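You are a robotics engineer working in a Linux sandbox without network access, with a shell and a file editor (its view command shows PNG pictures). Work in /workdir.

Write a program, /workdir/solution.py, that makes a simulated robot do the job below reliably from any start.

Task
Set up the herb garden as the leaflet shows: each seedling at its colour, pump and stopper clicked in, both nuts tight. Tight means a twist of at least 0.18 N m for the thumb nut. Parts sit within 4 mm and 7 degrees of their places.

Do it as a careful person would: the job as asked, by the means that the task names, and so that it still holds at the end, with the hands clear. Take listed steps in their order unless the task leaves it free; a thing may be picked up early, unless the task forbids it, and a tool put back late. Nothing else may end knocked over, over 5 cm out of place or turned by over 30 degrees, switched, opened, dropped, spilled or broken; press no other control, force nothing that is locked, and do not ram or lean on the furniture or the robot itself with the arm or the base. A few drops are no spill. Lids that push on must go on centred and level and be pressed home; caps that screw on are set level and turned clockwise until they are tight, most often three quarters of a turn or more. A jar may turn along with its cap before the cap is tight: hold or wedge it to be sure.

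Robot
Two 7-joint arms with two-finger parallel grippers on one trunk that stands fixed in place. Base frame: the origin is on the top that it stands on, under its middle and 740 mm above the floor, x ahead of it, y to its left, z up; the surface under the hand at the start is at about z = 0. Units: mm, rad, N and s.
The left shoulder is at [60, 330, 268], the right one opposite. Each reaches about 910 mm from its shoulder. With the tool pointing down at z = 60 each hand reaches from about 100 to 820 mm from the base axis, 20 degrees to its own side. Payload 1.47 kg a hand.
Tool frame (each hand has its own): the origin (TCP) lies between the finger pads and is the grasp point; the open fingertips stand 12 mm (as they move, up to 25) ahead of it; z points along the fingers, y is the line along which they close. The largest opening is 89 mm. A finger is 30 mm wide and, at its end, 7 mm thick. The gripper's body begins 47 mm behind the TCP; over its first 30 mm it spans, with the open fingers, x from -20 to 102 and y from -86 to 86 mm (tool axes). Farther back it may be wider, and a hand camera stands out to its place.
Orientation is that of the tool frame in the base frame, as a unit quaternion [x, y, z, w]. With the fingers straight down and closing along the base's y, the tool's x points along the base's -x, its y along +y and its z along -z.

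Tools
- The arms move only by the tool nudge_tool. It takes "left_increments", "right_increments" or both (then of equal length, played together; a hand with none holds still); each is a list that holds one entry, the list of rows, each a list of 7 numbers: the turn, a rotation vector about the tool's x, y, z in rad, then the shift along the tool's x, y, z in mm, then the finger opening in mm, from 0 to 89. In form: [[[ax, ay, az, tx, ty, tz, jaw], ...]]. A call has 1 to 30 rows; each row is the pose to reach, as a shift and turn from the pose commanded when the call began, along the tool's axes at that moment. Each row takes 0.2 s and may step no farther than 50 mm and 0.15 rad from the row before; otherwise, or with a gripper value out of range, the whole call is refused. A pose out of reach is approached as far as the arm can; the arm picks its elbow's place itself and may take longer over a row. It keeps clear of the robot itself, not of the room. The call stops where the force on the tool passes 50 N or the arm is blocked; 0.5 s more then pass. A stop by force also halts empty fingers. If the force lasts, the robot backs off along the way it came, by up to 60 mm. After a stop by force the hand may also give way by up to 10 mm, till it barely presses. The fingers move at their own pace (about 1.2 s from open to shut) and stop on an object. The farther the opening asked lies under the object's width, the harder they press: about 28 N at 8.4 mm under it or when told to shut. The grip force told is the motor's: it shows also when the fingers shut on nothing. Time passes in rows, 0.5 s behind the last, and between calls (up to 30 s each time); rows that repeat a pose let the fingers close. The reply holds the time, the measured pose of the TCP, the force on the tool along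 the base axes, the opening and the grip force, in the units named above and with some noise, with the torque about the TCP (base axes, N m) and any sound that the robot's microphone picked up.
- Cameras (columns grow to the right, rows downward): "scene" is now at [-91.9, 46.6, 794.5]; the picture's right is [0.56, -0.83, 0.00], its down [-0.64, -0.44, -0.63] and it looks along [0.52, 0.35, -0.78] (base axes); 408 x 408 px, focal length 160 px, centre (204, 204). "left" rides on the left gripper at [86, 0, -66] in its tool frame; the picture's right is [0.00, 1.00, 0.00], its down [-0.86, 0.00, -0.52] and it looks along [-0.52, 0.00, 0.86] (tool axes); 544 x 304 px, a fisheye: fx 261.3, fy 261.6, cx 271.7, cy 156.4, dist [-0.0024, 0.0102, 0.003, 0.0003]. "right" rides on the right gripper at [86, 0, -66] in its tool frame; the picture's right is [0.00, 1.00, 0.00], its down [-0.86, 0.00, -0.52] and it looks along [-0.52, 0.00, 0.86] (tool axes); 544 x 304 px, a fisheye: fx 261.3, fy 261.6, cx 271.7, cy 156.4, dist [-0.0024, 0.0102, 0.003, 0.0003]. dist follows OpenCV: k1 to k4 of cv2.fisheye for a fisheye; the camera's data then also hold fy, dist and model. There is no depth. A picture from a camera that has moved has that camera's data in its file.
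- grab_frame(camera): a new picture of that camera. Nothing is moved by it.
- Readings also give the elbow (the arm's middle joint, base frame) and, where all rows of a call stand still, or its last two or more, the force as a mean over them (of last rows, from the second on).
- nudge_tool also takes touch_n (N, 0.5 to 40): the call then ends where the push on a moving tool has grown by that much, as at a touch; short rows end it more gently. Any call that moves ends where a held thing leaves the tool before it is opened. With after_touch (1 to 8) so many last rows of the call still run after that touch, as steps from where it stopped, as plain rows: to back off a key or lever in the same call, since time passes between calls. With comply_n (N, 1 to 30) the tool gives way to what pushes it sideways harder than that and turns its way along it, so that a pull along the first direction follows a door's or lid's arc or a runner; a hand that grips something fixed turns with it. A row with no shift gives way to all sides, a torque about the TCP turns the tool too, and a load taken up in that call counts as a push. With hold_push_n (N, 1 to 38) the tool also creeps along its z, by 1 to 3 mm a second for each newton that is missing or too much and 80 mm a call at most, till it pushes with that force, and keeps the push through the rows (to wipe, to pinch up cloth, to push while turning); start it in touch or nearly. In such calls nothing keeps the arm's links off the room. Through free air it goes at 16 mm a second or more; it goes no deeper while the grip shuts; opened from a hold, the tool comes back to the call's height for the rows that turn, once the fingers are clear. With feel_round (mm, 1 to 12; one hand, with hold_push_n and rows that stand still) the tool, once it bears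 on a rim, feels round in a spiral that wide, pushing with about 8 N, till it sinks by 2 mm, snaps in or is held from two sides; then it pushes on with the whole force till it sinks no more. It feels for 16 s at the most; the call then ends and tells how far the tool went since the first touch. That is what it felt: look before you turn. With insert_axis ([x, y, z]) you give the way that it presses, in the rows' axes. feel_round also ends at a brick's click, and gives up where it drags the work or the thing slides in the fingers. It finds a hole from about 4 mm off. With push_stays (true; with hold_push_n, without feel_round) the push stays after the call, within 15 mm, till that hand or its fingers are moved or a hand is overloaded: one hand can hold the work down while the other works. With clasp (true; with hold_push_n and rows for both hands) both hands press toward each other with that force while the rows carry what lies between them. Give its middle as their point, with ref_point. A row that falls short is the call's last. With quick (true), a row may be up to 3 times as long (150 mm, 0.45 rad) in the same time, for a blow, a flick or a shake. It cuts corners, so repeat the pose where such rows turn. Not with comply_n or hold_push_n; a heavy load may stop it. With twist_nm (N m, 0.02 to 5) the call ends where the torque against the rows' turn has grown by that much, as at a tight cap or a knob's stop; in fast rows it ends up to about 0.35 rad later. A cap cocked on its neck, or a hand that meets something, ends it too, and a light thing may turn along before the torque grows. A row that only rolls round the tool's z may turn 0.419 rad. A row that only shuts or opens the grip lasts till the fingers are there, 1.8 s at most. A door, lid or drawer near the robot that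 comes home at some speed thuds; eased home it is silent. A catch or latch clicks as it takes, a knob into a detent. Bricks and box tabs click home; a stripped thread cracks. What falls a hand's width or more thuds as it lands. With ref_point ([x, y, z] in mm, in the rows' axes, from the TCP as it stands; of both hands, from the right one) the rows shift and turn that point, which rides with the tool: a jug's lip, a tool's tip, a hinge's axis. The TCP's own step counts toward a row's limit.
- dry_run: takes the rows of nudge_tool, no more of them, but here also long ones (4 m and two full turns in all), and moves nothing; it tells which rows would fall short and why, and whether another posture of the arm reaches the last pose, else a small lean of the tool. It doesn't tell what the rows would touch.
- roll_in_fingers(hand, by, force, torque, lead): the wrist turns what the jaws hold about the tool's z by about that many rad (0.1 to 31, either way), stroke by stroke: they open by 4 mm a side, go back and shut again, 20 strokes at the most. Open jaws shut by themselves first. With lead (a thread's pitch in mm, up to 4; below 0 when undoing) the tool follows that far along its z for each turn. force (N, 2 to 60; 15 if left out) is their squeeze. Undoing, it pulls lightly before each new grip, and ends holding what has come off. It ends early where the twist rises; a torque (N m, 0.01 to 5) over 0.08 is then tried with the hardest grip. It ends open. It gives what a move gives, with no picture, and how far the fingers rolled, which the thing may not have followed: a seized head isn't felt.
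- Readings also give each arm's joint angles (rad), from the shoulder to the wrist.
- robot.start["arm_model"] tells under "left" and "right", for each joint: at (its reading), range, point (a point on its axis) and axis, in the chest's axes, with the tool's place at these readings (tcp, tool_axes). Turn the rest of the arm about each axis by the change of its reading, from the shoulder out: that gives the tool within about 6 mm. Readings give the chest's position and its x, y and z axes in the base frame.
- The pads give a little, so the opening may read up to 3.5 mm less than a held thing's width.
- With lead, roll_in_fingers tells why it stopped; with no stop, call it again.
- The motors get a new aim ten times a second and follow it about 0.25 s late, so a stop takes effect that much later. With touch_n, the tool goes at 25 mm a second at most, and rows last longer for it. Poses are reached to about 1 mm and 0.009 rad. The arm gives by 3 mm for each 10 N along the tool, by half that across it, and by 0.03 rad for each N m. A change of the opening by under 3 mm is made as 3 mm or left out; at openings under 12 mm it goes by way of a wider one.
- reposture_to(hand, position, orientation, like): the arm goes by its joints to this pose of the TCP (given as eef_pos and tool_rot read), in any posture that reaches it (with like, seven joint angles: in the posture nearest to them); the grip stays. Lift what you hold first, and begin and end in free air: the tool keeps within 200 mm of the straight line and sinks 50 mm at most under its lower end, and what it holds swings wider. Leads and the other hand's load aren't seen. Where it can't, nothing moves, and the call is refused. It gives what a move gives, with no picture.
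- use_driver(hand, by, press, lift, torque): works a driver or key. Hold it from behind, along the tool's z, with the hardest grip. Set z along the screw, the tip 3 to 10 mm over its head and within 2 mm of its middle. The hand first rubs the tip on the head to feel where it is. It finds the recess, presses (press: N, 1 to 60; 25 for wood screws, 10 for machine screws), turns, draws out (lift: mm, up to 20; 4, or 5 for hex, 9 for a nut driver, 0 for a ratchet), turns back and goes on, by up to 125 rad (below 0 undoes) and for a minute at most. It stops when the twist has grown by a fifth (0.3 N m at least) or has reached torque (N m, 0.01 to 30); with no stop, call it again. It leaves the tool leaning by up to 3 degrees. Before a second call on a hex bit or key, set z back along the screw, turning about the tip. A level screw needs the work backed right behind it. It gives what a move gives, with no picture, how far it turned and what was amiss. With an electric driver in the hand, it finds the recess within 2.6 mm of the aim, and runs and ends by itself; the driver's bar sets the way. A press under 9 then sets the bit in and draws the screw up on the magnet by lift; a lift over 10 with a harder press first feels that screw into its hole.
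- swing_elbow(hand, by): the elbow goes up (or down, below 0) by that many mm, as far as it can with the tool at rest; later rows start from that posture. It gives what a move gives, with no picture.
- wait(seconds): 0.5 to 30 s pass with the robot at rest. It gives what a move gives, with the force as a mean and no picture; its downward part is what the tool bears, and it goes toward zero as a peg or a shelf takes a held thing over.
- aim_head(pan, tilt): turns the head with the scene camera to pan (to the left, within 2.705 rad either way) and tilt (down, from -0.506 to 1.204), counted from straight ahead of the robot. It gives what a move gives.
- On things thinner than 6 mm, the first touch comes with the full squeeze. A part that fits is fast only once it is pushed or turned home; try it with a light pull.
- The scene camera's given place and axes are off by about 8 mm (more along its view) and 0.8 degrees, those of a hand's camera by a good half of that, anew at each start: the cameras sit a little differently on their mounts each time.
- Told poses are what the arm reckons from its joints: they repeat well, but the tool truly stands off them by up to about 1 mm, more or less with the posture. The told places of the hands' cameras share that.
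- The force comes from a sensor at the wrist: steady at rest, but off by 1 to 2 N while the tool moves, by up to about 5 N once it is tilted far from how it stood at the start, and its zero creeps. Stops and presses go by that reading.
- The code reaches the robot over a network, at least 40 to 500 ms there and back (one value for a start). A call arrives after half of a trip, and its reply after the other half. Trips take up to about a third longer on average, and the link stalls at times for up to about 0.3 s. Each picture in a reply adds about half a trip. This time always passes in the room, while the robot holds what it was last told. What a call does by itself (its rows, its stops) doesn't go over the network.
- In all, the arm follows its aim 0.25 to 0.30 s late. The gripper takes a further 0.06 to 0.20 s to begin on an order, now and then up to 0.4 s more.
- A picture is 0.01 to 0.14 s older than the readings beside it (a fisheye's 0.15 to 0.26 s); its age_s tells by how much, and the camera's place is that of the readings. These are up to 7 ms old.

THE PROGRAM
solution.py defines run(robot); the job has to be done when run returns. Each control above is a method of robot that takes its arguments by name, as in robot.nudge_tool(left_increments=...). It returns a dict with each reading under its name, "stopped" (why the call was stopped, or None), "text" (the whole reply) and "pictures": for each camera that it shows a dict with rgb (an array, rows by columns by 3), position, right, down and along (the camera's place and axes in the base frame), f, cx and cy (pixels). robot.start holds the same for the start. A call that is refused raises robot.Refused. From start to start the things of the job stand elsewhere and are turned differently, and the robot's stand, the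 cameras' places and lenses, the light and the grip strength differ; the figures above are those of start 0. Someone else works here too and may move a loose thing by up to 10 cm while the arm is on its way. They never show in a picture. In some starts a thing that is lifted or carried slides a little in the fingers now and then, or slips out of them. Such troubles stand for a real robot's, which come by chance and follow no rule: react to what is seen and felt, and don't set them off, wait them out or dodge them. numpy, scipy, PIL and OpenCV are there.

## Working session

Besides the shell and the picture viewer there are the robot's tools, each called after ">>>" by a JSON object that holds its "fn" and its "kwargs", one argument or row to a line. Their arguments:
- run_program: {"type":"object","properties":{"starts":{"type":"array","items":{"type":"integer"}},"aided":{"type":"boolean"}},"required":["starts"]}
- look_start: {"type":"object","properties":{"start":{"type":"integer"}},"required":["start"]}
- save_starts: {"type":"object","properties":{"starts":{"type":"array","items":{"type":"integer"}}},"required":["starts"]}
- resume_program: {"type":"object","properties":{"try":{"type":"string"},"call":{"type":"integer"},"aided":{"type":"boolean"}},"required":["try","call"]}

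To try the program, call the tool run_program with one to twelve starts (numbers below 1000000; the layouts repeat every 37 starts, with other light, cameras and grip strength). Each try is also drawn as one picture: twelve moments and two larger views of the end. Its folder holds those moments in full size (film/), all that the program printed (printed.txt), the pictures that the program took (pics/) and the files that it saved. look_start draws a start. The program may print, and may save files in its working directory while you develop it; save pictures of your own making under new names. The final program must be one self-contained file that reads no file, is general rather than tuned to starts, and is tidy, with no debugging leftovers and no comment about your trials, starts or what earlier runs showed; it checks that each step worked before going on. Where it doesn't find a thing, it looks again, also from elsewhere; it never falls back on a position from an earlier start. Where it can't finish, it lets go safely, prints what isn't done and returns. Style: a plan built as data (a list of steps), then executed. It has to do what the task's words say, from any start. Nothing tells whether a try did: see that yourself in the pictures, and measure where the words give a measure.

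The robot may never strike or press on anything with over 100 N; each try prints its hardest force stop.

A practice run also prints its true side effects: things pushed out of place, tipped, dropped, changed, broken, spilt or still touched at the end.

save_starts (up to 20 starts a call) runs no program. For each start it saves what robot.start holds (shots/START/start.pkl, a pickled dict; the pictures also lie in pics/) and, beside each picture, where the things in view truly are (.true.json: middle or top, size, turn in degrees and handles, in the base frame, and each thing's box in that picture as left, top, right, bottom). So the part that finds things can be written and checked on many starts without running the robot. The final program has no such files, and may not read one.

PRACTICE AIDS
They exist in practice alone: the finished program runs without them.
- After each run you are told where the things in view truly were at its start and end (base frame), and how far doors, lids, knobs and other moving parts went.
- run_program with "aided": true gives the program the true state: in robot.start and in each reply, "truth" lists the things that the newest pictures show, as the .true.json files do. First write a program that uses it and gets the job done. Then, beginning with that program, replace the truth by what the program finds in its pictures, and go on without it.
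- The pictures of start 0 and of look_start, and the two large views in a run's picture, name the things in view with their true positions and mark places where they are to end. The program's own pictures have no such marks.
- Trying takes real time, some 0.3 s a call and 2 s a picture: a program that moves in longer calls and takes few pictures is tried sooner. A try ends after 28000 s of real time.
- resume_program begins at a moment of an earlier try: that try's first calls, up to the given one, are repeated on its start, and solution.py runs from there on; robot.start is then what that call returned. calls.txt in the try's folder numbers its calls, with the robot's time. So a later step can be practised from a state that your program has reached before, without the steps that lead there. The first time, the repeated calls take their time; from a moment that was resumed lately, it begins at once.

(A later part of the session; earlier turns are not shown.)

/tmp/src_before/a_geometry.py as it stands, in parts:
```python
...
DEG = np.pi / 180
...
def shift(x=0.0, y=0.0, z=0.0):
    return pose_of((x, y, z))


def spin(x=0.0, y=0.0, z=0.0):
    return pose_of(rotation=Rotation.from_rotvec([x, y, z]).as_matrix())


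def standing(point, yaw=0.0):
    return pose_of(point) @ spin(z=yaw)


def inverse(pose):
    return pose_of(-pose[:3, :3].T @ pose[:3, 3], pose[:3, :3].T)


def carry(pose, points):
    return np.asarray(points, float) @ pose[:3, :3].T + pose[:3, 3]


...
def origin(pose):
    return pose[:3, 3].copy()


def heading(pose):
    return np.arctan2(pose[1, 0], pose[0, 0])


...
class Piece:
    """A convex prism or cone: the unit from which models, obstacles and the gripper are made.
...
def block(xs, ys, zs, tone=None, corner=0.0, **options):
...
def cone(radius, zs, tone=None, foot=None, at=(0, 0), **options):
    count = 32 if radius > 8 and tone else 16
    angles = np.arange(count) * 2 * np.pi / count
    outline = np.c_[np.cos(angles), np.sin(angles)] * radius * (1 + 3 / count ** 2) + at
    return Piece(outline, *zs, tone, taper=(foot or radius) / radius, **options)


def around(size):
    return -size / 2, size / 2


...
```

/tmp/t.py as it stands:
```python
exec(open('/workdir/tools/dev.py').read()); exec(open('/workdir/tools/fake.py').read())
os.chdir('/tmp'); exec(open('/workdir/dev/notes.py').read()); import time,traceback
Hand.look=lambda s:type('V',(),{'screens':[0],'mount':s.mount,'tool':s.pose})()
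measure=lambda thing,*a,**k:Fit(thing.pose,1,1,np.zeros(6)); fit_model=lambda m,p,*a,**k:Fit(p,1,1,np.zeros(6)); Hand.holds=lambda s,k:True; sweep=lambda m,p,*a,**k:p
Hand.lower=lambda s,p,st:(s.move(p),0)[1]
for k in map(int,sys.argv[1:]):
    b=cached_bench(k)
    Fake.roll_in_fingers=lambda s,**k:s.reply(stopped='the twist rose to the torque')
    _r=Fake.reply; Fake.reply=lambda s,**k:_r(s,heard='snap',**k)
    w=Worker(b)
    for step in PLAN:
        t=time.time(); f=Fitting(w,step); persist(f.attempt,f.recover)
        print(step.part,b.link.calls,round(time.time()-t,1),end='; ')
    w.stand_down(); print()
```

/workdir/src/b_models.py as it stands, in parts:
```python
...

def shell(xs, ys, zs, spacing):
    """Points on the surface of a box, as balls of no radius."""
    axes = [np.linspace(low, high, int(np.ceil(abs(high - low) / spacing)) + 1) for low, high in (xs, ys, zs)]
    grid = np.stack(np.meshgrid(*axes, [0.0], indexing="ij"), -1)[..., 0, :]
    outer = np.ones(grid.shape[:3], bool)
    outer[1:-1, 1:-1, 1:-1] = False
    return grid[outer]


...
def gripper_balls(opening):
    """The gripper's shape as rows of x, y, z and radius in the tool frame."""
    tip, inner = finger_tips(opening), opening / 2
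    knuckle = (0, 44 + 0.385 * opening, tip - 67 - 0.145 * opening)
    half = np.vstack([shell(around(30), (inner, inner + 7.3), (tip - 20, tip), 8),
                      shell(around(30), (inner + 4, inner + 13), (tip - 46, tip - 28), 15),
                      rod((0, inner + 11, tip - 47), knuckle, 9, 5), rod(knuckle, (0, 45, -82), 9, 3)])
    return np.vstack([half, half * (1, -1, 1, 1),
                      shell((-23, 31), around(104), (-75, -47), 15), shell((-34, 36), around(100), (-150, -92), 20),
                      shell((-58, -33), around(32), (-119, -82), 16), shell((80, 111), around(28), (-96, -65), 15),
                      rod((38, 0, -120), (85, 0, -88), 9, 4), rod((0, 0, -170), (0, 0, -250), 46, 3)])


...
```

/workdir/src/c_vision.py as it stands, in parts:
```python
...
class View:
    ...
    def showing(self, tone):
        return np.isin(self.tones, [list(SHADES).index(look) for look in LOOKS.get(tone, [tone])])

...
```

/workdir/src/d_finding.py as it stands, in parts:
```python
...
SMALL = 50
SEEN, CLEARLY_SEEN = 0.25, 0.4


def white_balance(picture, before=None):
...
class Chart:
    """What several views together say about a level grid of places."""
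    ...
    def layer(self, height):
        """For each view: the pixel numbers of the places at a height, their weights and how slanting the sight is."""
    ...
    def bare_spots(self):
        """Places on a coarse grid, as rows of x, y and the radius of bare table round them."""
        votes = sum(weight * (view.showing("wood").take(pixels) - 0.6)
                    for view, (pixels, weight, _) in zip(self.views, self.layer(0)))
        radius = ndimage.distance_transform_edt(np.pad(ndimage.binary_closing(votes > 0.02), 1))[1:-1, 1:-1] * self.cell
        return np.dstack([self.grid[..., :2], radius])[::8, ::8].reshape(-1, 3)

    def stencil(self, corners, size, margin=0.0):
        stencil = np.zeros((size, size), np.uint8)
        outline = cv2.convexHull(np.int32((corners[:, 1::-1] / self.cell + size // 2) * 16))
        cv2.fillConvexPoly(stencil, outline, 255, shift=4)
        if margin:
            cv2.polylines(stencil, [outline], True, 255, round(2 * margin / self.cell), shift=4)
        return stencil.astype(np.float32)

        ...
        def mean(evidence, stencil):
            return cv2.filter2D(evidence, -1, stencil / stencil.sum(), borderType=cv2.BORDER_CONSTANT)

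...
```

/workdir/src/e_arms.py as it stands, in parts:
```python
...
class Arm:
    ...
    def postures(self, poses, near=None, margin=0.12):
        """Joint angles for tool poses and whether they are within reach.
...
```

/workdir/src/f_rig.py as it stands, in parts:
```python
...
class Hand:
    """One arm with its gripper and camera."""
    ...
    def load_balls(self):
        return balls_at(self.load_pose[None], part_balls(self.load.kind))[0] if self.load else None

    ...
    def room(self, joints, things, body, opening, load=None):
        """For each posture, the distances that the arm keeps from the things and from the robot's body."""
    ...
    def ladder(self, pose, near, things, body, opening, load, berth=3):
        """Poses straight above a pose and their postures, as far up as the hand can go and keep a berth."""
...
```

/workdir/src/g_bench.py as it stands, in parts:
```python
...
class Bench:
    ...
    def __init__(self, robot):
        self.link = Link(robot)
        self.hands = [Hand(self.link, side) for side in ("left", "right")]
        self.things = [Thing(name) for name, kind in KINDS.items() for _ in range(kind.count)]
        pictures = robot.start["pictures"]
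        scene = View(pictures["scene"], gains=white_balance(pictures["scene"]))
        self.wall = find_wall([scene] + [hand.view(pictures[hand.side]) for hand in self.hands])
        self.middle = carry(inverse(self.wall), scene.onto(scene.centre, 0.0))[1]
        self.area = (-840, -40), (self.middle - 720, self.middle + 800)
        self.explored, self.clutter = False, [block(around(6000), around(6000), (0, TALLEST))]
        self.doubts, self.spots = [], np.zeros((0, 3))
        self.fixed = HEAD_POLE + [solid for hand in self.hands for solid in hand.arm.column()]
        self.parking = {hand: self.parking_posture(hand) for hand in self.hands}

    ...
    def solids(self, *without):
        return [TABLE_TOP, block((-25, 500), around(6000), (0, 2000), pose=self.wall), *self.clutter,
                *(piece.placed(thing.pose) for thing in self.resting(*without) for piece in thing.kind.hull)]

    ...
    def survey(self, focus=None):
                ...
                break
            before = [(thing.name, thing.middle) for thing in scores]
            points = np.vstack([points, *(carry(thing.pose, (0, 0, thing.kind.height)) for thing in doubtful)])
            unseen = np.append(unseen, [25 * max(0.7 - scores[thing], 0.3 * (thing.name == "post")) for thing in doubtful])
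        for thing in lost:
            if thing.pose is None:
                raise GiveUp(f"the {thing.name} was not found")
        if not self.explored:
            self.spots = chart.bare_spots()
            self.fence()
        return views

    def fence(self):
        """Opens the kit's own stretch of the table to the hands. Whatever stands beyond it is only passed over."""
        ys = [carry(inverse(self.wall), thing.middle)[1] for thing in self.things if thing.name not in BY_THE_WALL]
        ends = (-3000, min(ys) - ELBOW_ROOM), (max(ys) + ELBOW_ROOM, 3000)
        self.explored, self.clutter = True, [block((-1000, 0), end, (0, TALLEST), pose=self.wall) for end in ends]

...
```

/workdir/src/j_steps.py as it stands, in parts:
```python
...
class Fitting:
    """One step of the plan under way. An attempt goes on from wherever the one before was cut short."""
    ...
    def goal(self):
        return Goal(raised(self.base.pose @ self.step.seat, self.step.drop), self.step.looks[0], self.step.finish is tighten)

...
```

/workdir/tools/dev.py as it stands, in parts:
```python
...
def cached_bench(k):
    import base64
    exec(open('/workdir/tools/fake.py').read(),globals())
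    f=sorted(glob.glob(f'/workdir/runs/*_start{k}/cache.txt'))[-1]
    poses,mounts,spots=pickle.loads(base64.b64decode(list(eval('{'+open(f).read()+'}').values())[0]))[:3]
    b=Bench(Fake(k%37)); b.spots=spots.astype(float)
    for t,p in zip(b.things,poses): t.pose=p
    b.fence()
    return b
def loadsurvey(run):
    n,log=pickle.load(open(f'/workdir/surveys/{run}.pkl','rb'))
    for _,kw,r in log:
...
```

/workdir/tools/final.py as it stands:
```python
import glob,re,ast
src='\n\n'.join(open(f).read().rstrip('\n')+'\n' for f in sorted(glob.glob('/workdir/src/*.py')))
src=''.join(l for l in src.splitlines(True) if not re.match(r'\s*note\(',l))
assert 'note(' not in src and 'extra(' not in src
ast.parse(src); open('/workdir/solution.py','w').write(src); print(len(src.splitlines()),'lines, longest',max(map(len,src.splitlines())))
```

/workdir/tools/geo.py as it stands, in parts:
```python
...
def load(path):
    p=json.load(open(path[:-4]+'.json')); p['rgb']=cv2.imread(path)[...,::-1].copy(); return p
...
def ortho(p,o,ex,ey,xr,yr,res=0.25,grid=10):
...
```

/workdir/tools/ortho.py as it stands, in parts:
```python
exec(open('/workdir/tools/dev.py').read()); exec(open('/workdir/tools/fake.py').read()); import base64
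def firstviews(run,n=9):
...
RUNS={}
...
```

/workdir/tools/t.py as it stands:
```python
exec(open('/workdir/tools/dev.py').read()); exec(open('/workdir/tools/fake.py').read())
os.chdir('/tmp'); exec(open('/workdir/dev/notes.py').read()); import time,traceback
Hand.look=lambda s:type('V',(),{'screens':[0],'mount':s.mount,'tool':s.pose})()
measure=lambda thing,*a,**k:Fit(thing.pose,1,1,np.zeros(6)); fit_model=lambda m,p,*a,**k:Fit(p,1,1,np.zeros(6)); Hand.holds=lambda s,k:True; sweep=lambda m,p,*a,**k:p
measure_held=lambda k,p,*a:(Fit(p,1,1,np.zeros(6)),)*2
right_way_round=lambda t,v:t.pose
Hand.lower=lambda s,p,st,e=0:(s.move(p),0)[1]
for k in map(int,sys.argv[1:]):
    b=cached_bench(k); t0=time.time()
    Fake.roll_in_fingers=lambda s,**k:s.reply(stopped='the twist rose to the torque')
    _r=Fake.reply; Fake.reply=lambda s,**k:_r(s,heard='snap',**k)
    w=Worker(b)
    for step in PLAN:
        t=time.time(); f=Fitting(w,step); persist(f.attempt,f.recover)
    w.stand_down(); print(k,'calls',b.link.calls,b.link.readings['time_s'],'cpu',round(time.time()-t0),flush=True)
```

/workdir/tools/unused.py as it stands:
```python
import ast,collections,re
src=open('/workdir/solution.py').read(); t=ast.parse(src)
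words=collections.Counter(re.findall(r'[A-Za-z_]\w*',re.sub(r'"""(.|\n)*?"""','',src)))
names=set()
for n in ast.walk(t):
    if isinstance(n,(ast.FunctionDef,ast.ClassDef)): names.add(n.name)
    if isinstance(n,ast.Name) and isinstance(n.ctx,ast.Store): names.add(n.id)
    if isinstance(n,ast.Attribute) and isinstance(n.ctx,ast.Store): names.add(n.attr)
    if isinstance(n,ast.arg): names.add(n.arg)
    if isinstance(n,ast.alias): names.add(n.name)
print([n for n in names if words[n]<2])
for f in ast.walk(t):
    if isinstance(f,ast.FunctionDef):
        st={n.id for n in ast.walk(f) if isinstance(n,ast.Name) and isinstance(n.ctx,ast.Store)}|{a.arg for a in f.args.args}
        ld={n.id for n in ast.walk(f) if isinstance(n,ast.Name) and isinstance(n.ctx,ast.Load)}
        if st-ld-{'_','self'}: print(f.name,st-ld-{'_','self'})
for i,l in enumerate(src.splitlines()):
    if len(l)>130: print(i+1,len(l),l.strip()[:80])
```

View /workdir/pics/m.png

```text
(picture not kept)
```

```bash
cd /workdir; cmp solution.py tools/solution_039.py && echo same; diff -rq src old_caches/src_039; cat src/i_job.py; cat tools/sub.py
```

```text
same
# ---------------------------------------------------------------- handling parts

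class Missing(Trouble):
    """A thing is not where it was taken to be."""

    def __init__(self, thing):
        super().__init__(f"the {thing.name} is not where it was")
        self.thing = thing


class Worker:
    """Picks parts up, carries them and lets go of them."""

    def __init__(self, bench):
        self.bench = bench

    def hover(self, hand, tool, height):
        """Brings a hand to a height above a tool pose, or as near to that as it reaches."""
        bench = self.bench
        poses = np.array([raised(tool, height * share) for share in (1, 0.85, 0.7, 0.55)])
        joints, reached = hand.arm.postures(poses, margin=0.06)
        goal = poses[np.argmax(reached & (hand.room(joints, [], bench.body(hand), hand.width)[1] > 3))]
        try:
            if norm((origin(goal) - origin(hand.pose))[:2]) > 20 or norm(turn_between(goal, hand.pose)) > 0.3:
                bench.travel(hand, goal)
            elif goal[2, 3] > hand.pose[2, 3] - 5:
                hand.move(goal)
            else:
                hand.descend(goal)
        except NoWay:
            hand.setbacks.append(tool)
            raise

    def locate(self, thing, views, slack, turned=False):
        fit = measure(thing, views, slack, self.bench.scenery(thing.middle, thing), turned=turned)
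        note("locate", thing, fit)
        if fit.quality < (SEEN / 2 if norm(origin(fit.pose) - origin(thing.pose)) < 1.5 else SEEN):
            raise Missing(thing)
        self.bench.relocate(thing, fit.pose)

    def mind_neighbours(self, thing, view):
        """Measures the small things round a thing anew, as far as a view shows them."""
        for other in self.bench.resting(thing):
            close = norm((other.middle - thing.middle)[:2]) < thing.kind.reach + 120
            if close and other.base is None and other.kind.reach < SMALL:
                fit = measure(other, [view], 8, self.bench.scenery(other.middle, other))
                if fit.quality > 0.5 and fit.count > 30:
                    note("locate", other, fit)
                    other.pose = fit.pose

    def fetch(self, things, goal):
        """Takes one of the things into a hand that can bring it to a goal, by way of the table if need be."""
        bench = self.bench
        for relays_left in (4, 3, 2, 1, 0):
            grasp = best_grasp(bench, things, goal, bench.hands)
            direct = grasp.cost if grasp else np.inf
            if direct < AWKWARD or not relays_left:
                break
            cost, thing, spot = min((staging(bench, thing, goal) for thing in things), key=lambda choice: choice[0])
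            if cost < direct:
                self.stand(self.pick(best_grasp(bench, [thing], spot, bench.hands), spot), spot)
                things = [thing]
            elif grasp:
                break
            else:
                self.make_room(things[0])
        return self.pick(grasp, goal)

    def make_room(self, thing):
        """Moves a loose neighbour that hems a thing in farther off, or else pushes the thing into the open."""
        bench = self.bench
        loose = [other for other in bench.resting(thing) if other.base is None and other.kind.holds]
        gaps = {other: min(piece.placed(other.pose).distance(thing.middle) for piece in other.kind.hull) for other in loose}
        near = sorted((other for other in loose if gaps[other] < thing.kind.reach + 80), key=gaps.get)
        if any(takeable(bench, thing, other) and self.set_aside(other, thing) for other in near):
            return
        if not (self.shove(thing) or any(self.set_aside(other, thing) for other in near)):
            raise Missing(thing)

    def set_aside(self, other, thing):
        """Moves another thing well away from a thing, and tells whether that was possible."""
        bench = self.bench
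        for spot in bench.free_spots(other, other.kind, other.middle) if takeable(bench, other) else ():
            aside = on_table(other.kind, spot)
            if norm(origin(spot) - thing.middle) > other.kind.reach + thing.kind.reach + 110:
                if grasp := best_grasp(bench, [other], aside, bench.hands):
                    self.stand(self.pick(grasp, aside), aside)
                    return True
        return False

    def shove(self, thing):
        """Pushes a thing over the table to where there is more room, and tells whether that was possible."""
        if thing.askew or thing.kind.support > 2 or not (shove := best_shove(self.bench, thing)):
            return False
        hand, tool, push = shove
        note("shove", hand, tool, thing.name, push)
        hand.grip(SHUT)
        self.hover(hand, tool, headroom(thing.kind))
        with hand.dipping():
            hand.descend(tool)
            hand.move(shift(*push) @ tool, step=4, touch_n=6)
            thing.pose = shift(*(origin(hand.pose) - origin(tool) - unit(push) * SHOVE_GAP / 2) * (1, 1, 0)) @ thing.pose
            hand.move(shift(*-6 * unit(push)) @ hand.pose)
        hand.grip(89)
        self.bench.seek(thing)
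        return True

    def approach(self, grasp, goal):
        """Brings the open fingers over a thing, measuring it on the way, and returns the grasp as corrected."""
        if grasp is None:
            raise Trouble("no hand can take the part to its place")
        hand, thing, kind = grasp.hand, grasp.thing, grasp.thing.kind
        note("pick", grasp)
        hand.grip(kind.width + APPROACH_GAP)
        in_sight = np.clip(65 / max(-grasp.tool[2, 0], 0.1), headroom(kind), headroom(kind) + 70)
        for height, slack in ((in_sight, 14), (headroom(kind), 4)):
            self.hover(hand, grasp.tool, height)
            view = hand.look()
            try:
                self.locate(thing, [view], slack, turned=slack > 10)
            except Missing:
                hand.setbacks.append(grasp.tool)
                raise
            if slack > 10:
                self.mind_neighbours(thing, view)
            elif thing.name == "nut" and not (thing.base or thing.askew):
                thing.pose = right_way_round(thing, view)
            grasp = best_grasp(self.bench, [thing], goal, [hand], stay=3)
            if grasp is None or thing.kind is not kind:
                raise Trouble(f"the {thing.name} needs another grasp")
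        self.hover(hand, grasp.tool, headroom(kind))
        return grasp

    def pick(self, grasp, goal):
        grasp = self.approach(grasp, goal)
        hand, thing, kind = grasp.hand, grasp.thing, grasp.thing.kind
        with hand.dipping():
            hand.descend(grasp.tool)
            hand.grip(kind.width - kind.squeeze)
            note("gripped", hand, grasp.tool)
            if not hand.holds(kind):
                hand.grip(kind.width + APPROACH_GAP)
                raise Missing(thing)
            hand.load, hand.load_pose = thing, squared(kind, inverse(hand.pose) @ thing.pose @ grasp.turn)
            if thing.askew and hand.move(raised(hand.pose, 10), step=2, touch_n=10):
                self.release(hand, thing.pose)
                raise Trouble(f"the {thing.name} is stuck")
            thing.askew = False
        return hand

    def check_load(self, hand, view):
        """Notes it if a long load has sagged or swung in the fingers. Tells whether its pose there is known."""
        thing, tool, model = hand.load, hand.pose, hand.load.kind.model
        if not hand.holds(thing.kind):
            raise Trouble(f"the {thing.name} has slipped out of the fingers")
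        if thing.kind.reach < SMALL:
            return True
        pads = standing(carry(tool, (0, 0, finger_tips(hand.width) - PAD_BACK)), heading(tool @ spin(z=np.pi / 2)) - np.pi / 2)
        steady, slid = measure_held(thing.kind, tool @ hand.load_pose, pads, view, self.bench.scenery(origin(tool)))
        note("load", hand, steady)
        note("load", hand, slid)
        if slid.count > 30 and slid.quality > max(steady.quality + (0.1 if slid.count > 300 else 0.25), CLEARLY_SEEN):
            hand.load_pose = inverse(tool) @ slid.pose
            view.screens[-1] = model, slid.pose
        return max(steady.quality, slid.quality) > CLEARLY_SEEN

    def aim(self, hand, goal):
        """The turn of a goal's pose at which a hand best sets down its load, if there is one."""
        costs = arriving(self.bench, hand, hand.load, goal, inverse(hand.load_pose)[None])[:, 0]
        return hand.load.kind.turns[np.argmin(costs)] if np.isfinite(costs.min()) else None

    def release(self, hand, pose):
        """Lets go of the load, which comes to rest in a pose."""
        thing = hand.load
        thing.pose, hand.load = pose, None
        hand.grip(max(hand.width + RELEASE_GAP, 16))
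        hand.rise(headroom(thing.kind))

    def stand(self, hand, *spots):
        """Puts the load on the table, at a spot if one is given. If something is in the way, it tries others."""
        bench, thing = self.bench, hand.load
        for tries_left in (2, 1, 0):
            spots = itertools.chain(spots, (on_table(kind, pose) for kind in (KINDS[thing.name], thing.kind)
                                            for pose in bench.free_spots(thing, kind, origin(hand.pose))))
            for spot in spots:
                if (turn := self.aim(hand, spot)) is not None:
                    break
            else:
                break
            with contextlib.suppress(NoWay):
                self.hover(hand, spot.pose @ turn @ inverse(hand.load_pose), spot.rise)
                self.check_load(hand, hand.look())
                with hand.dipping():
                    if hand.lower(spot.pose @ turn @ inverse(hand.load_pose), 5, -22) < 5 or not tries_left:
                        return self.release(hand, raised(spot.pose, -TABLE_GAP))
            bench.spots[norm(bench.spots[:, :2] - spot.pose[:2, 3]) < 60, 2] = 0
            spots = ()
        raise Trouble(f"there is no room to put the {thing.name} down")

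    def free_hands(self):
        for hand in self.bench.hands:
            if hand.load:
                self.stand(hand)

    def stand_down(self):
        """Puts down whatever is still held and takes both hands out of the way."""
        self.bench.link.calls = 0
        for _ in range(3):
            with contextlib.suppress(Trouble):
                for hand in self.bench.hands:
                    hand.load = hand.load if hand.load and hand.holds(hand.load.kind) else None
                self.free_hands()
                for hand in sorted(self.bench.hands, key=lambda hand: hand.pose[2, 3]):
                    self.bench.park(hand)
                return
def sub(f,a,b,n=1):
    s=open('/workdir/src/'+f).read(); assert s.count(a)>=1,(f,a); open('/workdir/src/'+f,'w').write(s.replace(a,b) if n==0 else s.replace(a,b,n))
```

```bash
cd /workdir; cat src/j_steps.py; sed -n 150,232p src/b_models.py
```

```text
# ---------------------------------------------------------------- the steps of the leaflet

TIGHT = 0.25
PECKS = ((0, 0), (2, 0), (-2, 0), (0, 1.5), (0, -1.5), (4, 0), (-4, 0), (2, 1.5), (-2, -1.5), (2, -1.5), (-2, 1.5))
ATTEMPTS = 12


def set_in(hand, tool, depth):
    """Lowers the load into a loose seat, feeling for the opening where it catches."""
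    for felt, radius in enumerate((4, 4, 7, 0)):
        above = hand.lower(tool, depth + 5)
        if above < -5.5:
            break
        if above < max(3 + depth / 6, 0.4 * depth * (felt > 1)):
            return
        if radius:
            hand.feel(8, radius)
            tool = raised(hand.pose, tool[2, 3] - hand.pose[2, 3])
    raise Trouble(f"the {hand.load.name} does not go in")


def tuck_in(hand, tool, depth):
    """Dips one corner of the deck into the tank, slides it up to the walls and then lays the deck level."""
    seat = tool @ hand.load_pose
    end = -1 if inverse(hand.load_pose)[0, 3] > 0 else 1
    corner = np.array([end * DECK_LONG / 2, -DECK_WIDE / 2, 0])

    def tucked(along, across, height, slant):
        slope = slant * (depth + 3.5)
        return (seat @ shift(*corner + (end * along, -across, height)) @ spin(slope / DECK_WIDE, end * slope / DECK_LONG)
                @ shift(*-corner) @ inverse(hand.load_pose))

    hand.move(tucked(-4, -4, depth + 12, 1), step=10)
    hand.settle(tucked(-4, -4, depth + 12, 1))
    hanging = hand.force[2]
    if hand.move(tucked(-4, -4, 1.5, 1), step=3, touch_n=4):
        raise Trouble("the deck does not go in")
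    note("dipped", hand, tucked(-4, -4, 1.5, 1))
    hand.move(tucked(3, 2.5, 1.5, 1), step=2)
    note("slid", hand, tucked(3, 2.5, 1.5, 1))
    hand.follow([tucked(2.5, 2, 1.5, slant) for slant in (0.8, 0.6, 0.4, 0.2, 0)] + [tucked(2, 1.5, 0, 0)])
    note("levelled", hand, tucked(2, 1.5, 0, 0))
    if hand.force[2] > hanging + 6:
        raise Trouble("the deck does not go in")


def peck_in(hand, tool, depth):
    """Tries a long load's foot at places round its opening in turn, as feeling round would only tilt it."""
    across = tool[:3, 1]
    for forth, aside in PECKS:
        aim = shift(*forth * np.cross(across, UP) + aside * across) @ tool
        if hand.lower(aim, depth + 4) < depth - 8:
            return set_in(hand, aim, depth)
        hand.rise(5)
    raise Trouble(f"the {hand.load.name} does not go in")


def drop_in(hand, tool, depth):
    """Holds the load well inside its opening, from where it settles by itself."""
    touched = hand.move(raised(tool, depth + 5), step=5, touch_n=5) or hand.move(tool, step=4, touch_n=4)
    note("dropping", hand, tool, touched)
    if touched and hand.pose[2, 3] > tool[2, 3] + 6:
        raise Trouble(f"the {hand.load.name} does not go in")


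def click_in(hand, tool, depth):
    """Presses the load home till it clicks."""
    hand.link.clicked = False
    if hand.lower(tool, depth + 5) > depth - 2.5:
        hand.feel(8, 4)
    hand.press(tool[2, 3] - 7)
    if not hand.link.clicked:
        raise Trouble(f"the {hand.load.name} does not click in")


def tighten(worker, nut):
    """Runs a nut down its stud till it is tight."""
    goal = Goal(nut.pose, headroom(nut.kind), upright=True)
    grasp = worker.approach(best_grasp(worker.bench, [nut], goal, worker.bench.hands, stay=1), goal)
    with grasp.hand.dipping():
        grasp.hand.descend(raised(grasp.tool, 3))
        rolled = grasp.hand.screw(TIGHT)
    if rolled is None:
        raise Missing(nut)


@dataclass
class Step:
    """One part, its seat on a base, how it gets there and from how far above the seat it is guided in.

    looks are the heights for pictures on the way; a part that hides its base has it measured beforehand instead.
    drop is the height at which it is let go of, and mark is a model of what shows the seat itself.
    """
    part: str
    base: str
    seat: np.ndarray
    fit: Callable
    depth: float
    looks: tuple
    hides: bool = False
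    drop: float = 0.0
    mark: list = None
    finish: Callable = None


PLAN = [
    Step("pump", "tank", shift(RING_X, 0, TANK_FLOOR), click_in, 8, (85, 22)),
    Step("deck", "tank", shift(z=LEDGE), tuck_in, 7, (60,), hides=True, drop=3),
    Step("stopper", "deck", shift(STOPPER_X, 0, DECK_THICK - FLANGE), click_in, 9, (60, 25)),
    *(Step("basket", "deck", shift(*hole, DECK_THICK - BASKET_RIM), drop_in, 30, (70, 45), drop=10.5)
      for hole in HOLES.values()),
    *(Step(herb, "deck", shift(*hole, DECK_THICK - BASKET_RIM + BASKET_FLOOR), set_in, 25, (95, 62))
      for herb, hole in HOLES.items()),
    *(Step("post", "tank", shift(end * SOCKET_X, 0, SOCKET_FLOOR), peck_in, 54, (90, 66)) for end in ENDS),
    Step("lamp", "tank", shift(z=SOCKET_FLOOR + POST_SHOULDER), set_in, 28, (90, 60), hides=True),
    *(Step("nut", "lamp", shift(end * SOCKET_X, 0, NUT_SEAT), set_in, 8, (70, 45), drop=6, mark=STUD, finish=tighten)
      for end in ENDS),
]


class Fitting:
    """One step of the plan under way. An attempt goes on from wherever the one before was cut short."""

    def __init__(self, worker, step):
        self.worker, self.bench, self.step = worker, worker.bench, step
        self.base = self.bench.named(step.base)[0]
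        self.hand, self.part, self.finished, self.misses = None, None, False, 0

    @property
    def goal(self):
        return Goal(raised(self.base.pose @ self.step.seat, self.step.drop), self.step.looks[0], self.step.finish is tighten)

    def attempt(self):
        if self.part is None:
            self.hand = self.holder()
            self.place()
        if self.step.finish and not self.finished:
            self.step.finish(self.worker, self.part)
            self.part.pose, self.finished = raised(self.part.pose, -self.step.drop), True
        self.inspect()

    def holder(self):
        """The hand with the part in it. After two misses, or one at a hidden seat, the part is put down and taken anew."""
        for hand in self.bench.hands:
            if hand.load and self.misses < 2:
                return hand
        self.worker.free_hands()
        loose = [thing for thing in self.bench.named(self.step.part) if thing.base is None]
        loose = [thing for thing in loose if thing.askew] or loose
        if self.step.hides:
            self.preview(loose)
        self.misses = 2
        hand, self.misses = self.worker.fetch(loose, self.goal), 0
        return hand

    def preview(self, loose):
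        grasp = best_grasp(self.bench, loose, self.goal, self.bench.hands)
        hand = grasp.hand if grasp else min(self.bench.hands, key=lambda hand: norm(self.base.middle - hand.arm.base))
        if views := self.bench.views_of(hand, self.base, (260, 260)):
            self.worker.locate(self.base, views, 6)

    def place(self):
        step, worker, hand, part = self.step, self.worker, self.hand, self.hand.load
        self.misses += 1
        if (turn := worker.aim(hand, self.goal)) is None:
            self.misses += 1
            raise Trouble(f"the {step.part} cannot reach its place as it is held")
        for height in step.looks:
            worker.hover(hand, self.goal.pose @ turn @ inverse(hand.load_pose), height)
            view = hand.look()
            if not worker.check_load(hand, view):
                raise Trouble(f"the {step.part} has moved in the fingers")
            if not step.hides:
                worker.locate(self.base, [view], 8 if height == step.looks[0] else 3)
        seat = self.goal.pose
        if step.mark:
            marked = self.base.pose @ shift(*origin(step.seat)[:2], self.base.kind.height)
            fit = fit_model(step.mark, marked, [view], np.array([2.0, 2, 0, 0, 0, 0]), (5, 3, 2, 2))
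            note("locate", Thing("stud", marked), fit)
            seat = fit.pose @ inverse(marked) @ seat if fit.quality > SEEN else seat
        tool = seat @ turn @ inverse(hand.load_pose)
        worker.hover(hand, tool, step.looks[-1])
        self.misses += step.hides
        with hand.dipping():
            step.fit(hand, tool, step.depth)
            worker.release(hand, hand.pose @ hand.load_pose)
        self.part, self.finished, part.base = part, False, self.base
        part.pose = raised(seat, 0 if step.finish else -step.drop) @ turn

    def inspect(self):
        """Makes sure by a picture that the part sits in its seat, and where in doubt by more of them."""
        bench, part, hand = self.bench, self.part, self.hand
        hand.rise(40)
        views = [hand.look()]
        for more in ((), (200 + part.kind.reach / 2,) * 2):
            views += bench.views_of(hand, part, more)
            with contextlib.suppress(Missing):
                self.worker.locate(self.base, views, 6)
            others = bench.scenery(part.middle, part)
            seated = measure(part, views, 3, others)
            note("locate", part, seated)
            if seated.quality > 0.45 and norm(origin(seated.pose) - origin(part.pose)) < 3.5:
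                return
        astray = measure(Thing(part.name, part.pose, askew=True), views, 15, others)
        note("locate", part, astray)
        gap = norm(carry(astray.pose, part.kind.corners).mean(0) - carry(part.pose, part.kind.corners).mean(0))
        if max(astray.quality, seated.quality) < SEEN or (gap > 3.5 and astray.quality > seated.quality + 0.1):
            part.pose = astray.pose
            raise Missing(part)

    def recover(self, trouble):
        """Finds what has slipped out of the fingers or is not where it was."""
        for hand in self.bench.hands:
            if hand.load and not hand.holds(hand.load.kind):
                part, seat, hand.load = hand.load, self.base.pose @ self.step.seat, None
                below = origin(hand.pose @ hand.load_pose)
                part.askew = bool(norm((below - origin(seat))[:2]) < 20)
                part.pose = standing(origin(seat) if part.askew else below * (1, 1, 0), heading(hand.pose @ hand.load_pose))
                hand.grip(part.kind.width + APPROACH_GAP)
                self.bench.seek(part)
        if isinstance(trouble, Missing):
            self.worker.free_hands()
            if trouble.thing is self.part:
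                self.part.base, self.part.askew, self.part = None, True, None
            self.bench.doubts.append(trouble.thing.middle)
            self.bench.seek(trouble.thing)
        if self.step.finish and self.part is None:
            self.keep_threaded()

    def keep_threaded(self):
        """Counts a nut that sits on the stud as placed, since lifting it would take the post along."""
        for nut in self.bench.named(self.step.part):
            x, y, z = origin(nut.pose) - origin(self.goal.pose)
            if nut.askew and nut.kind.tilt == 0 and np.hypot(x, y) < 4 and z < 5:
                self.part, self.finished, nut.base, nut.askew, nut.pose = nut, False, self.base, False, self.goal.pose


def persist(attempt, recover=None):
    """Makes attempts till one works."""
    trouble = None
    for _ in range(ATTEMPTS):
        try:
            if trouble and recover:
                recover(trouble)
            return attempt()
        except Trouble as error:
            trouble = error
            note("TROUBLE", trouble)
            print(f"Trying again: {trouble}")
    raise GiveUp(str(trouble))


def run(robot):
    bench = Bench(robot)
    worker, to_do = Worker(bench), list(PLAN)
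    try:
        persist(bench.explore)
        while to_do:
            note("STEP", to_do[0].part)
            fitting = Fitting(worker, to_do[0])
            persist(fitting.attempt, fitting.recover)
            to_do.pop(0)
    except GiveUp as reason:
        print(f"Stopped, as {reason}. Not done: {', '.join(step.part for step in to_do)}.")
    finally:
        worker.stand_down()
    def headings(self, step):
        """Turns about the vertical that give all its different looks."""
        return np.arange(0, 2 * np.pi / self.facets, step) if self.facets else np.zeros(1)


KINDS = {
    "lamp": Kind(lamp_model(), [block(around(360), around(46), (0, LAMP_THICK))],
                 sides=2, support=12, play=(10, 0.15), width=46, holds=(2.5, 6, 9), slides=(0, -25, 25), rolls=(0, -0.12, 0.12)),
    "deck": Kind(deck_model(), [block(around(DECK_LONG), around(DECK_WIDE), (0, DECK_THICK)),
                                block(around(140), np.add(FIN_Y, around(FIN_THICK)), (0, FIN_TOP))],
                 sides=1, support=12, play=(10, 0.1), width=FIN_THICK, across=FIN_Y, holds=(8.5,),
                 slides=(0, -15, 15, -30, 30, -42, 42, -54, 54)),
    "tank": Kind(tank_model(), tank_hull(), sides=1),
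    "carton": Kind(carton_model(), [block(around(140), around(410), (0, 160))], sides=2),
    "leaflet": Kind(leaflet_model(), [Piece([(-5, 0), (200, 0), (157, 266), (145, 266)], *around(434), pose=spin(x=np.pi / 2))],
                    sides=1),
    "stopper": Kind(stopper_model(block(around(22), around(7.7), (12.2, 24.8), "red")),
                    [cone(13, (0, 12)), block(around(21), around(8), (12, 26))], sides=2, width=8, holds=(13.5,)),
    **{herb: Kind(seedling_model(tone), [cone(17, (0, 64.5), foot=13), cone(15, (64.5, 86))],
                  support=2, play=(1, 0), width=32.5, holds=(51.5,), squeeze=3) for herb, tone in reversed(HERBS.items())},
    "basket": Kind(basket_model(), [cone(23.6, (BASKET_RIM, BASKET_TOP)), cone(20, (0, BASKET_RIM), foot=14)],
                   count=4, width=47.2, holds=(41.5,), squeeze=4),
    "pump": Kind([cone(16.4, (0, 34.5), "black"), cone(4.75, (34.5, 45.3), "green")], [cone(16.6, (0, 35)), cone(5, (35, 46))],
                 width=33.6, holds=(18, 6)),
    "nut": Kind([cone(12.2, (NUT_TOP - 0.1, NUT_TOP), "green", crisp=True), cone(12.1, (1.5, NUT_TOP - 0.1), "green", foot=12.6)],
                [cone(14, (0, NUT_TOP))], count=2, width=27.5, holds=(4,)),
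    "post": Kind(post_model(),
                 [block(around(POST_WIDE), around(POST_WIDE), (0, POST_SHOULDER)), cone(3, (POST_SHOULDER, POST_TOP))],
                 count=2, sides=4, support=6, width=POST_WIDE, holds=(158, 168)),
}


def toppled(name, tilt, waist, **changes):
    return replace(KINDS[name], tilt=tilt, waist=waist, support=0, play=(0, 0), holds=(2, 7), slides=(0, -5, -10), **changes)


LYING_TABS = {60: cone(8, (12.2, 24.8), "red", drawn=False), 124.5: block(around(7.7), around(22.5), (12.2, 24.8), "red")}
TOPPLED = {
    "stopper": [toppled("stopper", tilt, 11, model=stopper_model(tab), hull=stopper_model(tab), width=26)
                for tilt, tab in LYING_TABS.items()],
    **{herb: [toppled(herb, 83, 48)] for herb in HERBS},
    "basket": [toppled("basket", 77, 44)],
    "pump": [toppled("pump", 90, 18)],
    "nut": [toppled("nut", 90, 11), toppled("nut", 180, 9)],
    "post": [toppled("post", 90, 125, model=lying_post_model(), hull=KINDS["post"].hull[:1])],
}
ATTITUDES = {name: [kind, *TOPPLED.get(name, [])] for name, kind in KINDS.items()}
STUD = [block((-16, 16), around(46), (-1, 0), "white", drawn=False), cone(4, (0, 0.1), "black"), cone(2.8, (0, STUD_TOP), "grey")]


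@dataclass(eq=False)
class Thing:
    """One part or fixture, and the base to which it has been fitted. One that is askew may lie at any height and lean."""
    name: str
    pose: np.ndarray = None
    base: "Thing" = None
    askew: bool = False

    @property
    def root(self):
        return self.base.root if self.base else self

    @property
    def kind(self):
        return min(ATTITUDES[self.name], key=lambda kind: abs(kind.tilt * DEG - lean(self.pose)))

    @property
    def middle(self):
        return carry(self.pose, (0, 0, self.kind.height / 2))


# ---------------------------------------------------------------- the gripper

CAMERA = pose_of((86, 0, -66)) @ spin(y=-0.5435) @ spin(z=np.pi / 2)


def finger_tips(opening):
    """How far the fingertips stand ahead of the TCP."""
    return 12 + 13 * np.sqrt(max(0.0, 1 - (opening / 89) ** 2))


def finger_pieces(opening):
    """The fingers as they hide things from the hand's own camera."""
```

```bash
cd /workdir; cat > /tmp/ed.py <<'E'
import sys; sys.path.insert(0,'/workdir/tools'); from sub import sub
sub('b_models.py','''def shell(xs, ys, zs, spacing):
    """Points on the surface of a box, as balls of no radius."""''','''def shell(xs, ys, zs, spacing, radius=0.0):
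    """Balls on the surface of a box."""''')
sub('b_models.py','''np.meshgrid(*axes, [0.0], indexing="ij")''','''np.meshgrid(*axes, [radius], indexing="ij")''')
sub('b_models.py','''shell((-34, 36), around(100), (-150, -92), 20),
                      shell((-58, -33), around(32), (-119, -82), 16), shell((80, 111), around(28), (-96, -65), 15),''',
'''shell((-34, 36), around(100), (-150, -92), 20, 4),
                      shell((-58, -33), around(32), (-119, -82), 13, 4), shell((80, 111), around(28), (-96, -65), 15, 4),''')
sub('d_finding.py','''SEEN, CLEARLY_SEEN = 0.25, 0.4
''','''SEEN, CLEARLY_SEEN = 0.25, 0.4
RACK_TOP, RACK_HOLES = 22, (-81, -27, 27, 81)
''')
sub('d_finding.py','''    def stencil(self, corners, size, margin=0.0):''','''    def racks(self):
        """The seedlings' rack as a solid, if it shows. It is as wooden as the table, so it is told by its row of dark holes."""
        hole, inner, outer = (self.stencil(cone(radius, (0, 1)).corners, 15) for radius in (8, 13, 19))
        hole, rim = hole / hole.sum(), (outer - inner) / np.sum(outer - inner)
        votes, total = 0, 0.05
        for view, (pixels, weight, _) in zip(self.views, self.layer(RACK_TOP)):
            contrast = cv2.filter2D(np.log(np.float32(view.rgb[..., 0]).take(pixels) + 5), -1, rim - hole)
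            wooden = cv2.filter2D(np.float32(view.showing("wood").take(pixels)), -1, rim)
            weight = cv2.erode(np.float32(weight), np.ones((11, 11)))
            votes, total = votes + weight * wooden * contrast, total + weight
        dark, yaws = np.log(np.maximum(votes / total, 0.02)), np.arange(-12, 13) * DEG
        scores = np.mean([[ndimage.shift(dark, spin(z=yaw)[:2, 0] * along / self.cell, order=1, mode="nearest") for yaw in yaws]
                          for along in RACK_HOLES], 0)
        turn, *cell = np.unravel_index(np.argmax(scores), scores.shape)
        pose = standing(self.grid[tuple(cell)], heading(self.frame) + yaws[turn])
        return [block(around(214), around(42), (0, RACK_TOP), pose=pose)] if np.exp(scores.max()) > SEEN else []

    def stencil(self, corners, size, margin=0.0):''')
sub('g_bench.py','''        self.doubts, self.spots = [], np.zeros((0, 3))''','''        self.doubts, self.racks, self.spots = [], [], np.zeros((0, 3))''')
sub('g_bench.py','''pose=self.wall), *self.clutter,
''','''pose=self.wall), *self.clutter, *self.racks,
''')
sub('g_bench.py','''            self.spots = chart.bare_spots()
''','''            self.spots, self.racks = chart.bare_spots(), chart.racks()
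''')
E
python3 /tmp/ed.py; grep -n -A12 '^def block' src/a_geometry.py; grep -n 'class Piece' -A32 src/a_geometry.py | head -60
cat > /tmp/rk3.py <<'E'
exec(open('/workdir/tools/ortho.py').read().split('if __name__')[0])
import time
out={}
for k in sorted(RUNS):
    b,V,log=firstviews(RUNS[k]); t=time.time()
    R=Chart(V[:6],b.wall,*b.area,4.0).racks(); out[k]=[r.corners for r in R]
    q=carry(inverse(b.wall),R[0].corners.mean(0)); print(k,len(R),round(q[0]),round(q[1]-b.middle),round(time.time()-t,1),end=' | ')
pickle.dump(out,open('/workdir/surveys/racks.pk','wb'))
E
python3 /tmp/rk3.py
```

```text
162:def block(xs, ys, zs, tone=None, corner=0.0, **options):
163-    (x0, x1), (y0, y1) = sorted(xs), sorted(ys)
164-    outline = []
165-    for k, (x, y) in enumerate([(x1 - corner, y1 - corner), (x0 + corner, y1 - corner),
166-                                (x0 + corner, y0 + corner), (x1 - corner, y0 + corner)]):
167-        for angle in (k + np.linspace(0, 1, 4 if corner else 1)) * np.pi / 2:
168-            outline.append((x + corner * np.cos(angle), y + corner * np.sin(angle)))
169-    return Piece(outline, *sorted(zs), tone, **options)
170-
171-
172-def cone(radius, zs, tone=None, foot=None, at=(0, 0), **options):
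173-    count = 32 if radius > 8 and tone else 16
174-    angles = np.arange(count) * 2 * np.pi / count
96:class Piece:
97-    """A convex prism or cone: the unit from which models, obstacles and the gripper are made.
98-
99-    tone names its colour; a hollow piece is an opening in the solid piece listed before it.
100-    A crisp piece's outline shows even against its own tone, and a band has its tone only on its sides.
101-    """
102-
103-    def __init__(self, outline, low, high, tone=None, taper=1.0, hollow=False, drawn=True, crisp=False, band=False, pose=None):
104-        outline = np.asarray(outline, float)
105-        middle, count = outline.mean(0), len(outline)
106-        bottom = np.c_[middle + (outline - middle) * taper, np.full(count, low)]
107-        top = np.c_[outline, np.full(count, high)]
108-        if pose is not None:
109-            bottom, top = carry(pose, bottom), carry(pose, top)
110-        after = np.roll(np.arange(count), -1)
111-        axis = UP if pose is None else pose[:3, 2]
112-        self.normals = np.vstack([unit(np.cross(top[after] - top, top - bottom)), -axis, axis])
113-        self.offsets = np.sum(self.normals * np.vstack([top, bottom[0], top[0]]), 1)
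114-        sides = np.arange(count)
115-        self.starts = np.vstack([top, bottom[after], bottom[after]])
116-        self.ends = np.vstack([top[after], bottom, top[after]])
117-        self.faces = np.vstack([np.c_[np.full(count, count + 1), sides],
118-                                np.c_[np.full(count, count), sides], np.c_[sides, after]])
119-        self.corners = np.vstack([bottom, top])
120-        self.tone, self.count = tone, count
121-        self.hollow, self.drawn, self.crisp, self.band = hollow, drawn and tone is not None, crisp, band
122-
123-    def placed(self, pose):
124-        moved = copy.copy(self)
125-        moved.normals = self.normals @ pose[:3, :3].T
126-        moved.offsets = self.offsets + moved.normals @ pose[:3, 3]
127-        moved.starts, moved.ends, moved.corners = (carry(pose, p) for p in (self.starts, self.ends, self.corners))
128-        return moved
0 1 -416 -208 0.3 | 1 1 -432 -400 0.3 | 2 1 -416 -380 0.3 | 3 1 -416 -372 0.3 | 4 1 -408 -292 0.3 | 5 1 -360 -336 0.3 | 6 1 -364 -444 0.2 | 7 1 -416 -388 0.3 | 8 1 -436 -404 0.3 | 9 1 -408 -216 0.3 | 11 1 -468 -324 0.3 | 12 1 -448 -332 0.3 | 13 1 -424 -196 0.2 | 14 1 -444 -160 0.2 | 15 1 -436 -360 0.2 | 16 1 -396 -252 0.3 | 17 1 -416 -228 0.3 | 18 1 -420 -316 0.2 | 19 1 -432 -420 0.2 | 20 1 -416 -376 0.2 | 21 1 -396 -356 0.2 | 22 1 -320 -200 0.3 | 23 1 -436 -336 0.3 | 24 1 -432 -280 0.2 | 25 1 -400 -368 0.2 | 26 1 -420 -304 0.3 | 27 1 -424 -300 0.3 | 28 1 -408 -196 0.3 | 29 1 -432 -340 0.3 | 30 1 -404 -380 0.3 | 31 1 -456 -340 0.3 | 32 1 -392 -296 0.2 | 33 1 -404 -480 0.2 | 34 1 -364 -192 0.2 | 35 1 -432 -224 0.3 | 36 1 -420 -312 0.3 | 
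```

```bash
cd /workdir; python3 - <<'E'
s=open('tools/dev.py').read()
s=s.replace("""    b.fence()
    return b
def loadsurvey""","""    b.fence()
    for c in pickle.load(open('/workdir/surveys/racks.pk','rb')).get(k%37,[]): b.racks=[Piece(c[:4,:2],0,22)]
    return b
def loadsurvey""")
open('tools/dev.py','w').write(s)
E
cp /tmp/fa.txt /tmp/fa0.txt; cp /tmp/fb.txt /tmp/fb0.txt
(python3 tools/t.py 0 1 2 3 4 5 6 7 8 9 10 11 12 13 14 15 16 17 18 > /tmp/fa.txt 2>&1 &) ; (python3 tools/t.py 29 19 20 21 22 23 24 25 26 27 28 30 31 32 33 34 35 36 > /tmp/fb.txt 2>&1 &); sleep 570; cat /tmp/fa.txt /tmp/fb.txt
```

```text
0 calls 3 663.6 cpu 39
1 calls 10 1010.4 cpu 116
2 calls 10 899.6 cpu 40
3 calls 8 983.2 cpu 56
4 calls 3 690.6 cpu 35
5 calls 9 907.0 cpu 52
6 calls 9 706.2 cpu 67
7 calls 8 828.4 cpu 121
29 calls 8 937.0 cpu 118
19 calls 8 829.4 cpu 58
20 calls 8 736.4 cpu 40
21 calls 10 918.6 cpu 57
22 calls 3 690.8 cpu 52
23 calls 10 884.0 cpu 61
24 calls 4 743.0 cpu 96
```

```bash
sleep 570; cat /tmp/fa.txt /tmp/fb.txt | wc -l
```

```text
32
```

```bash
cd /workdir; for i in $(seq 50); do pgrep -f tools/t.py >/dev/null || break; sleep 10; done; join <(cat /tmp/fa0.txt /tmp/fb0.txt | awk '{print $1,$4}' | sort) <(cat /tmp/fa.txt /tmp/fb.txt | awk '{print $1,$4}' | sort) | sort -n | tr '\n' '|'; echo; grep -v calls /tmp/fa.txt /tmp/fb.txt | head; cat /tmp/fa.txt /tmp/fb.txt | wc -l; cmp solution.py tools/solution_039.py && echo "solution.py is still build 039"
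```

```text
0 670.8 663.6|1 951.8 1010.4|2 899.6 899.6|3 981.6 983.2|4 696.8 690.6|5 906.4 907.0|6 696.8 706.2|7 841.0 828.4|8 911.4 928.8|9 839.6 844.6|10 862.6 862.6|11 863.4 856.4|12 871.8 871.8|13 693.0 760.0|14 674.2 674.2|15 923.6 914.0|16 782.0 787.6|17 716.4 716.4|18 857.2 857.0|19 829.4 829.4|20 734.6 736.4|21 919.4 918.6|22 690.8 690.8|23 887.4 884.0|24 748.4 743.0|25 909.6 855.4|26 952.2 960.4|27 992.0 996.2|28 838.0 846.0|29 920.2 937.0|30 771.6 773.6|31 856.8 856.8|32 899.4 842.4|33 747.2 771.2|34 682.8 707.8|35 683.8 683.0|36 933.4 933.6|
/tmp/fb.txt:Trying again: the right hand has no clear way to [273. 305. 145.]
38
solution.py is still build 039
```

```bash
cd /workdir; grep -n -A1 'Trying' /tmp/fb.txt; K=$(grep -A1 Trying /tmp/fb.txt | tail -1 | cut -d' ' -f1); cat > /tmp/dbg.py <<'E'
src=open('/workdir/tools/t.py').read()
head,tail=src.split('for k in map')
exec(head)
_route=Hand.route
def route(self,goal,things,body,wary):
    try: return _route(self,goal,things,body,wary)
    except NoWay as e:
        print('route fails',self.side,'wary',wary,'from',origin(self.pose),'x',self.pose[:3,0],'z',self.pose[:3,2],'to',origin(goal),'x',goal[:3,0],'z',goal[:3,2],'load',self.load and self.load.name)
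        load=self.load_balls(); berth=20 if wary else 3
        for nm,P,J in(('start',self.pose,self.joints),('goal',goal,self.arm.postures([goal])[0][0])):
            L,JJ=self.ladder(P,J,things,body,self.width,load,berth); print(nm,len(L),J,[np.round(r,0) for r in self.room(JJ,things,body,self.width,load)])
        raise
Hand.route=route
_att=Fitting.attempt
def att(s): print('step',s.step.part); return _att(s)
Fitting.attempt=att
exec('for k in map'+tail)
E
python3 /tmp/dbg.py $K
```

```text
11:Trying again: the right hand has no clear way to [273. 305. 145.]
12-28 calls 3 846.0 cpu 96
step pump
step deck
step stopper
step basket
step basket
step basket
step basket
step basil
step thyme
step mint
step sage
step post
step post
step lamp
step nut
step nut
route fails right wary False from [-407.82 -599.91  410.  ] x [-0.87 -0.5   0.  ] z [-0. -0. -1.] to [273.4  305.45 145.36] x [-0.53  0.85 -0.  ] z [ 0. -0. -1.] load None
start 3 [-2.62  0.29  0.    1.14 -0.    1.71  0.  ] [array([40., 40., 40.]), array([40., 40., 40.])]
goal 6 [ 1.25  0.79  0.    1.12 -0.    1.22 -0.88] [array([40., 40., 40., 40., 40., 40.]), array([13., 13., 13., 13., 13., 13.])]
route fails right wary True from [-407.82 -599.91  410.  ] x [-0.87 -0.5   0.  ] z [-0. -0. -1.] to [273.4  305.45 145.36] x [-0.53  0.85 -0.  ] z [ 0. -0. -1.] load None
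start 3 [-2.62  0.29  0.    1.14 -0.    1.71  0.  ] [array([40., 40., 40.]), array([40., 40., 40.])]
goal 6 [ 1.25  0.79  0.    1.12 -0.    1.22 -0.88] [array([40., 40., 40., 40., 40., 40.]), array([13., 13., 13., 13., 13., 13.])]
Trying again: the right hand has no clear way to [273. 305. 145.]
step nut
28 calls 3 846.0 cpu 66
```

```bash
cd /workdir; python3 tools/final.py; python3 tools/unused.py; cp solution.py tools/solution_040.py; mkdir -p old_caches/src_040; cp src/*.py old_caches/src_040/; python3 -c "import solution; print(len(solution.PLAN),'steps')"; df -h . | tail -1
```

```text
2321 lines, longest 130
['__post_init__', 'numpy']
claim {'claimed'}
16 steps
/dev/vda        252G  7.8G   74G  10% /
```

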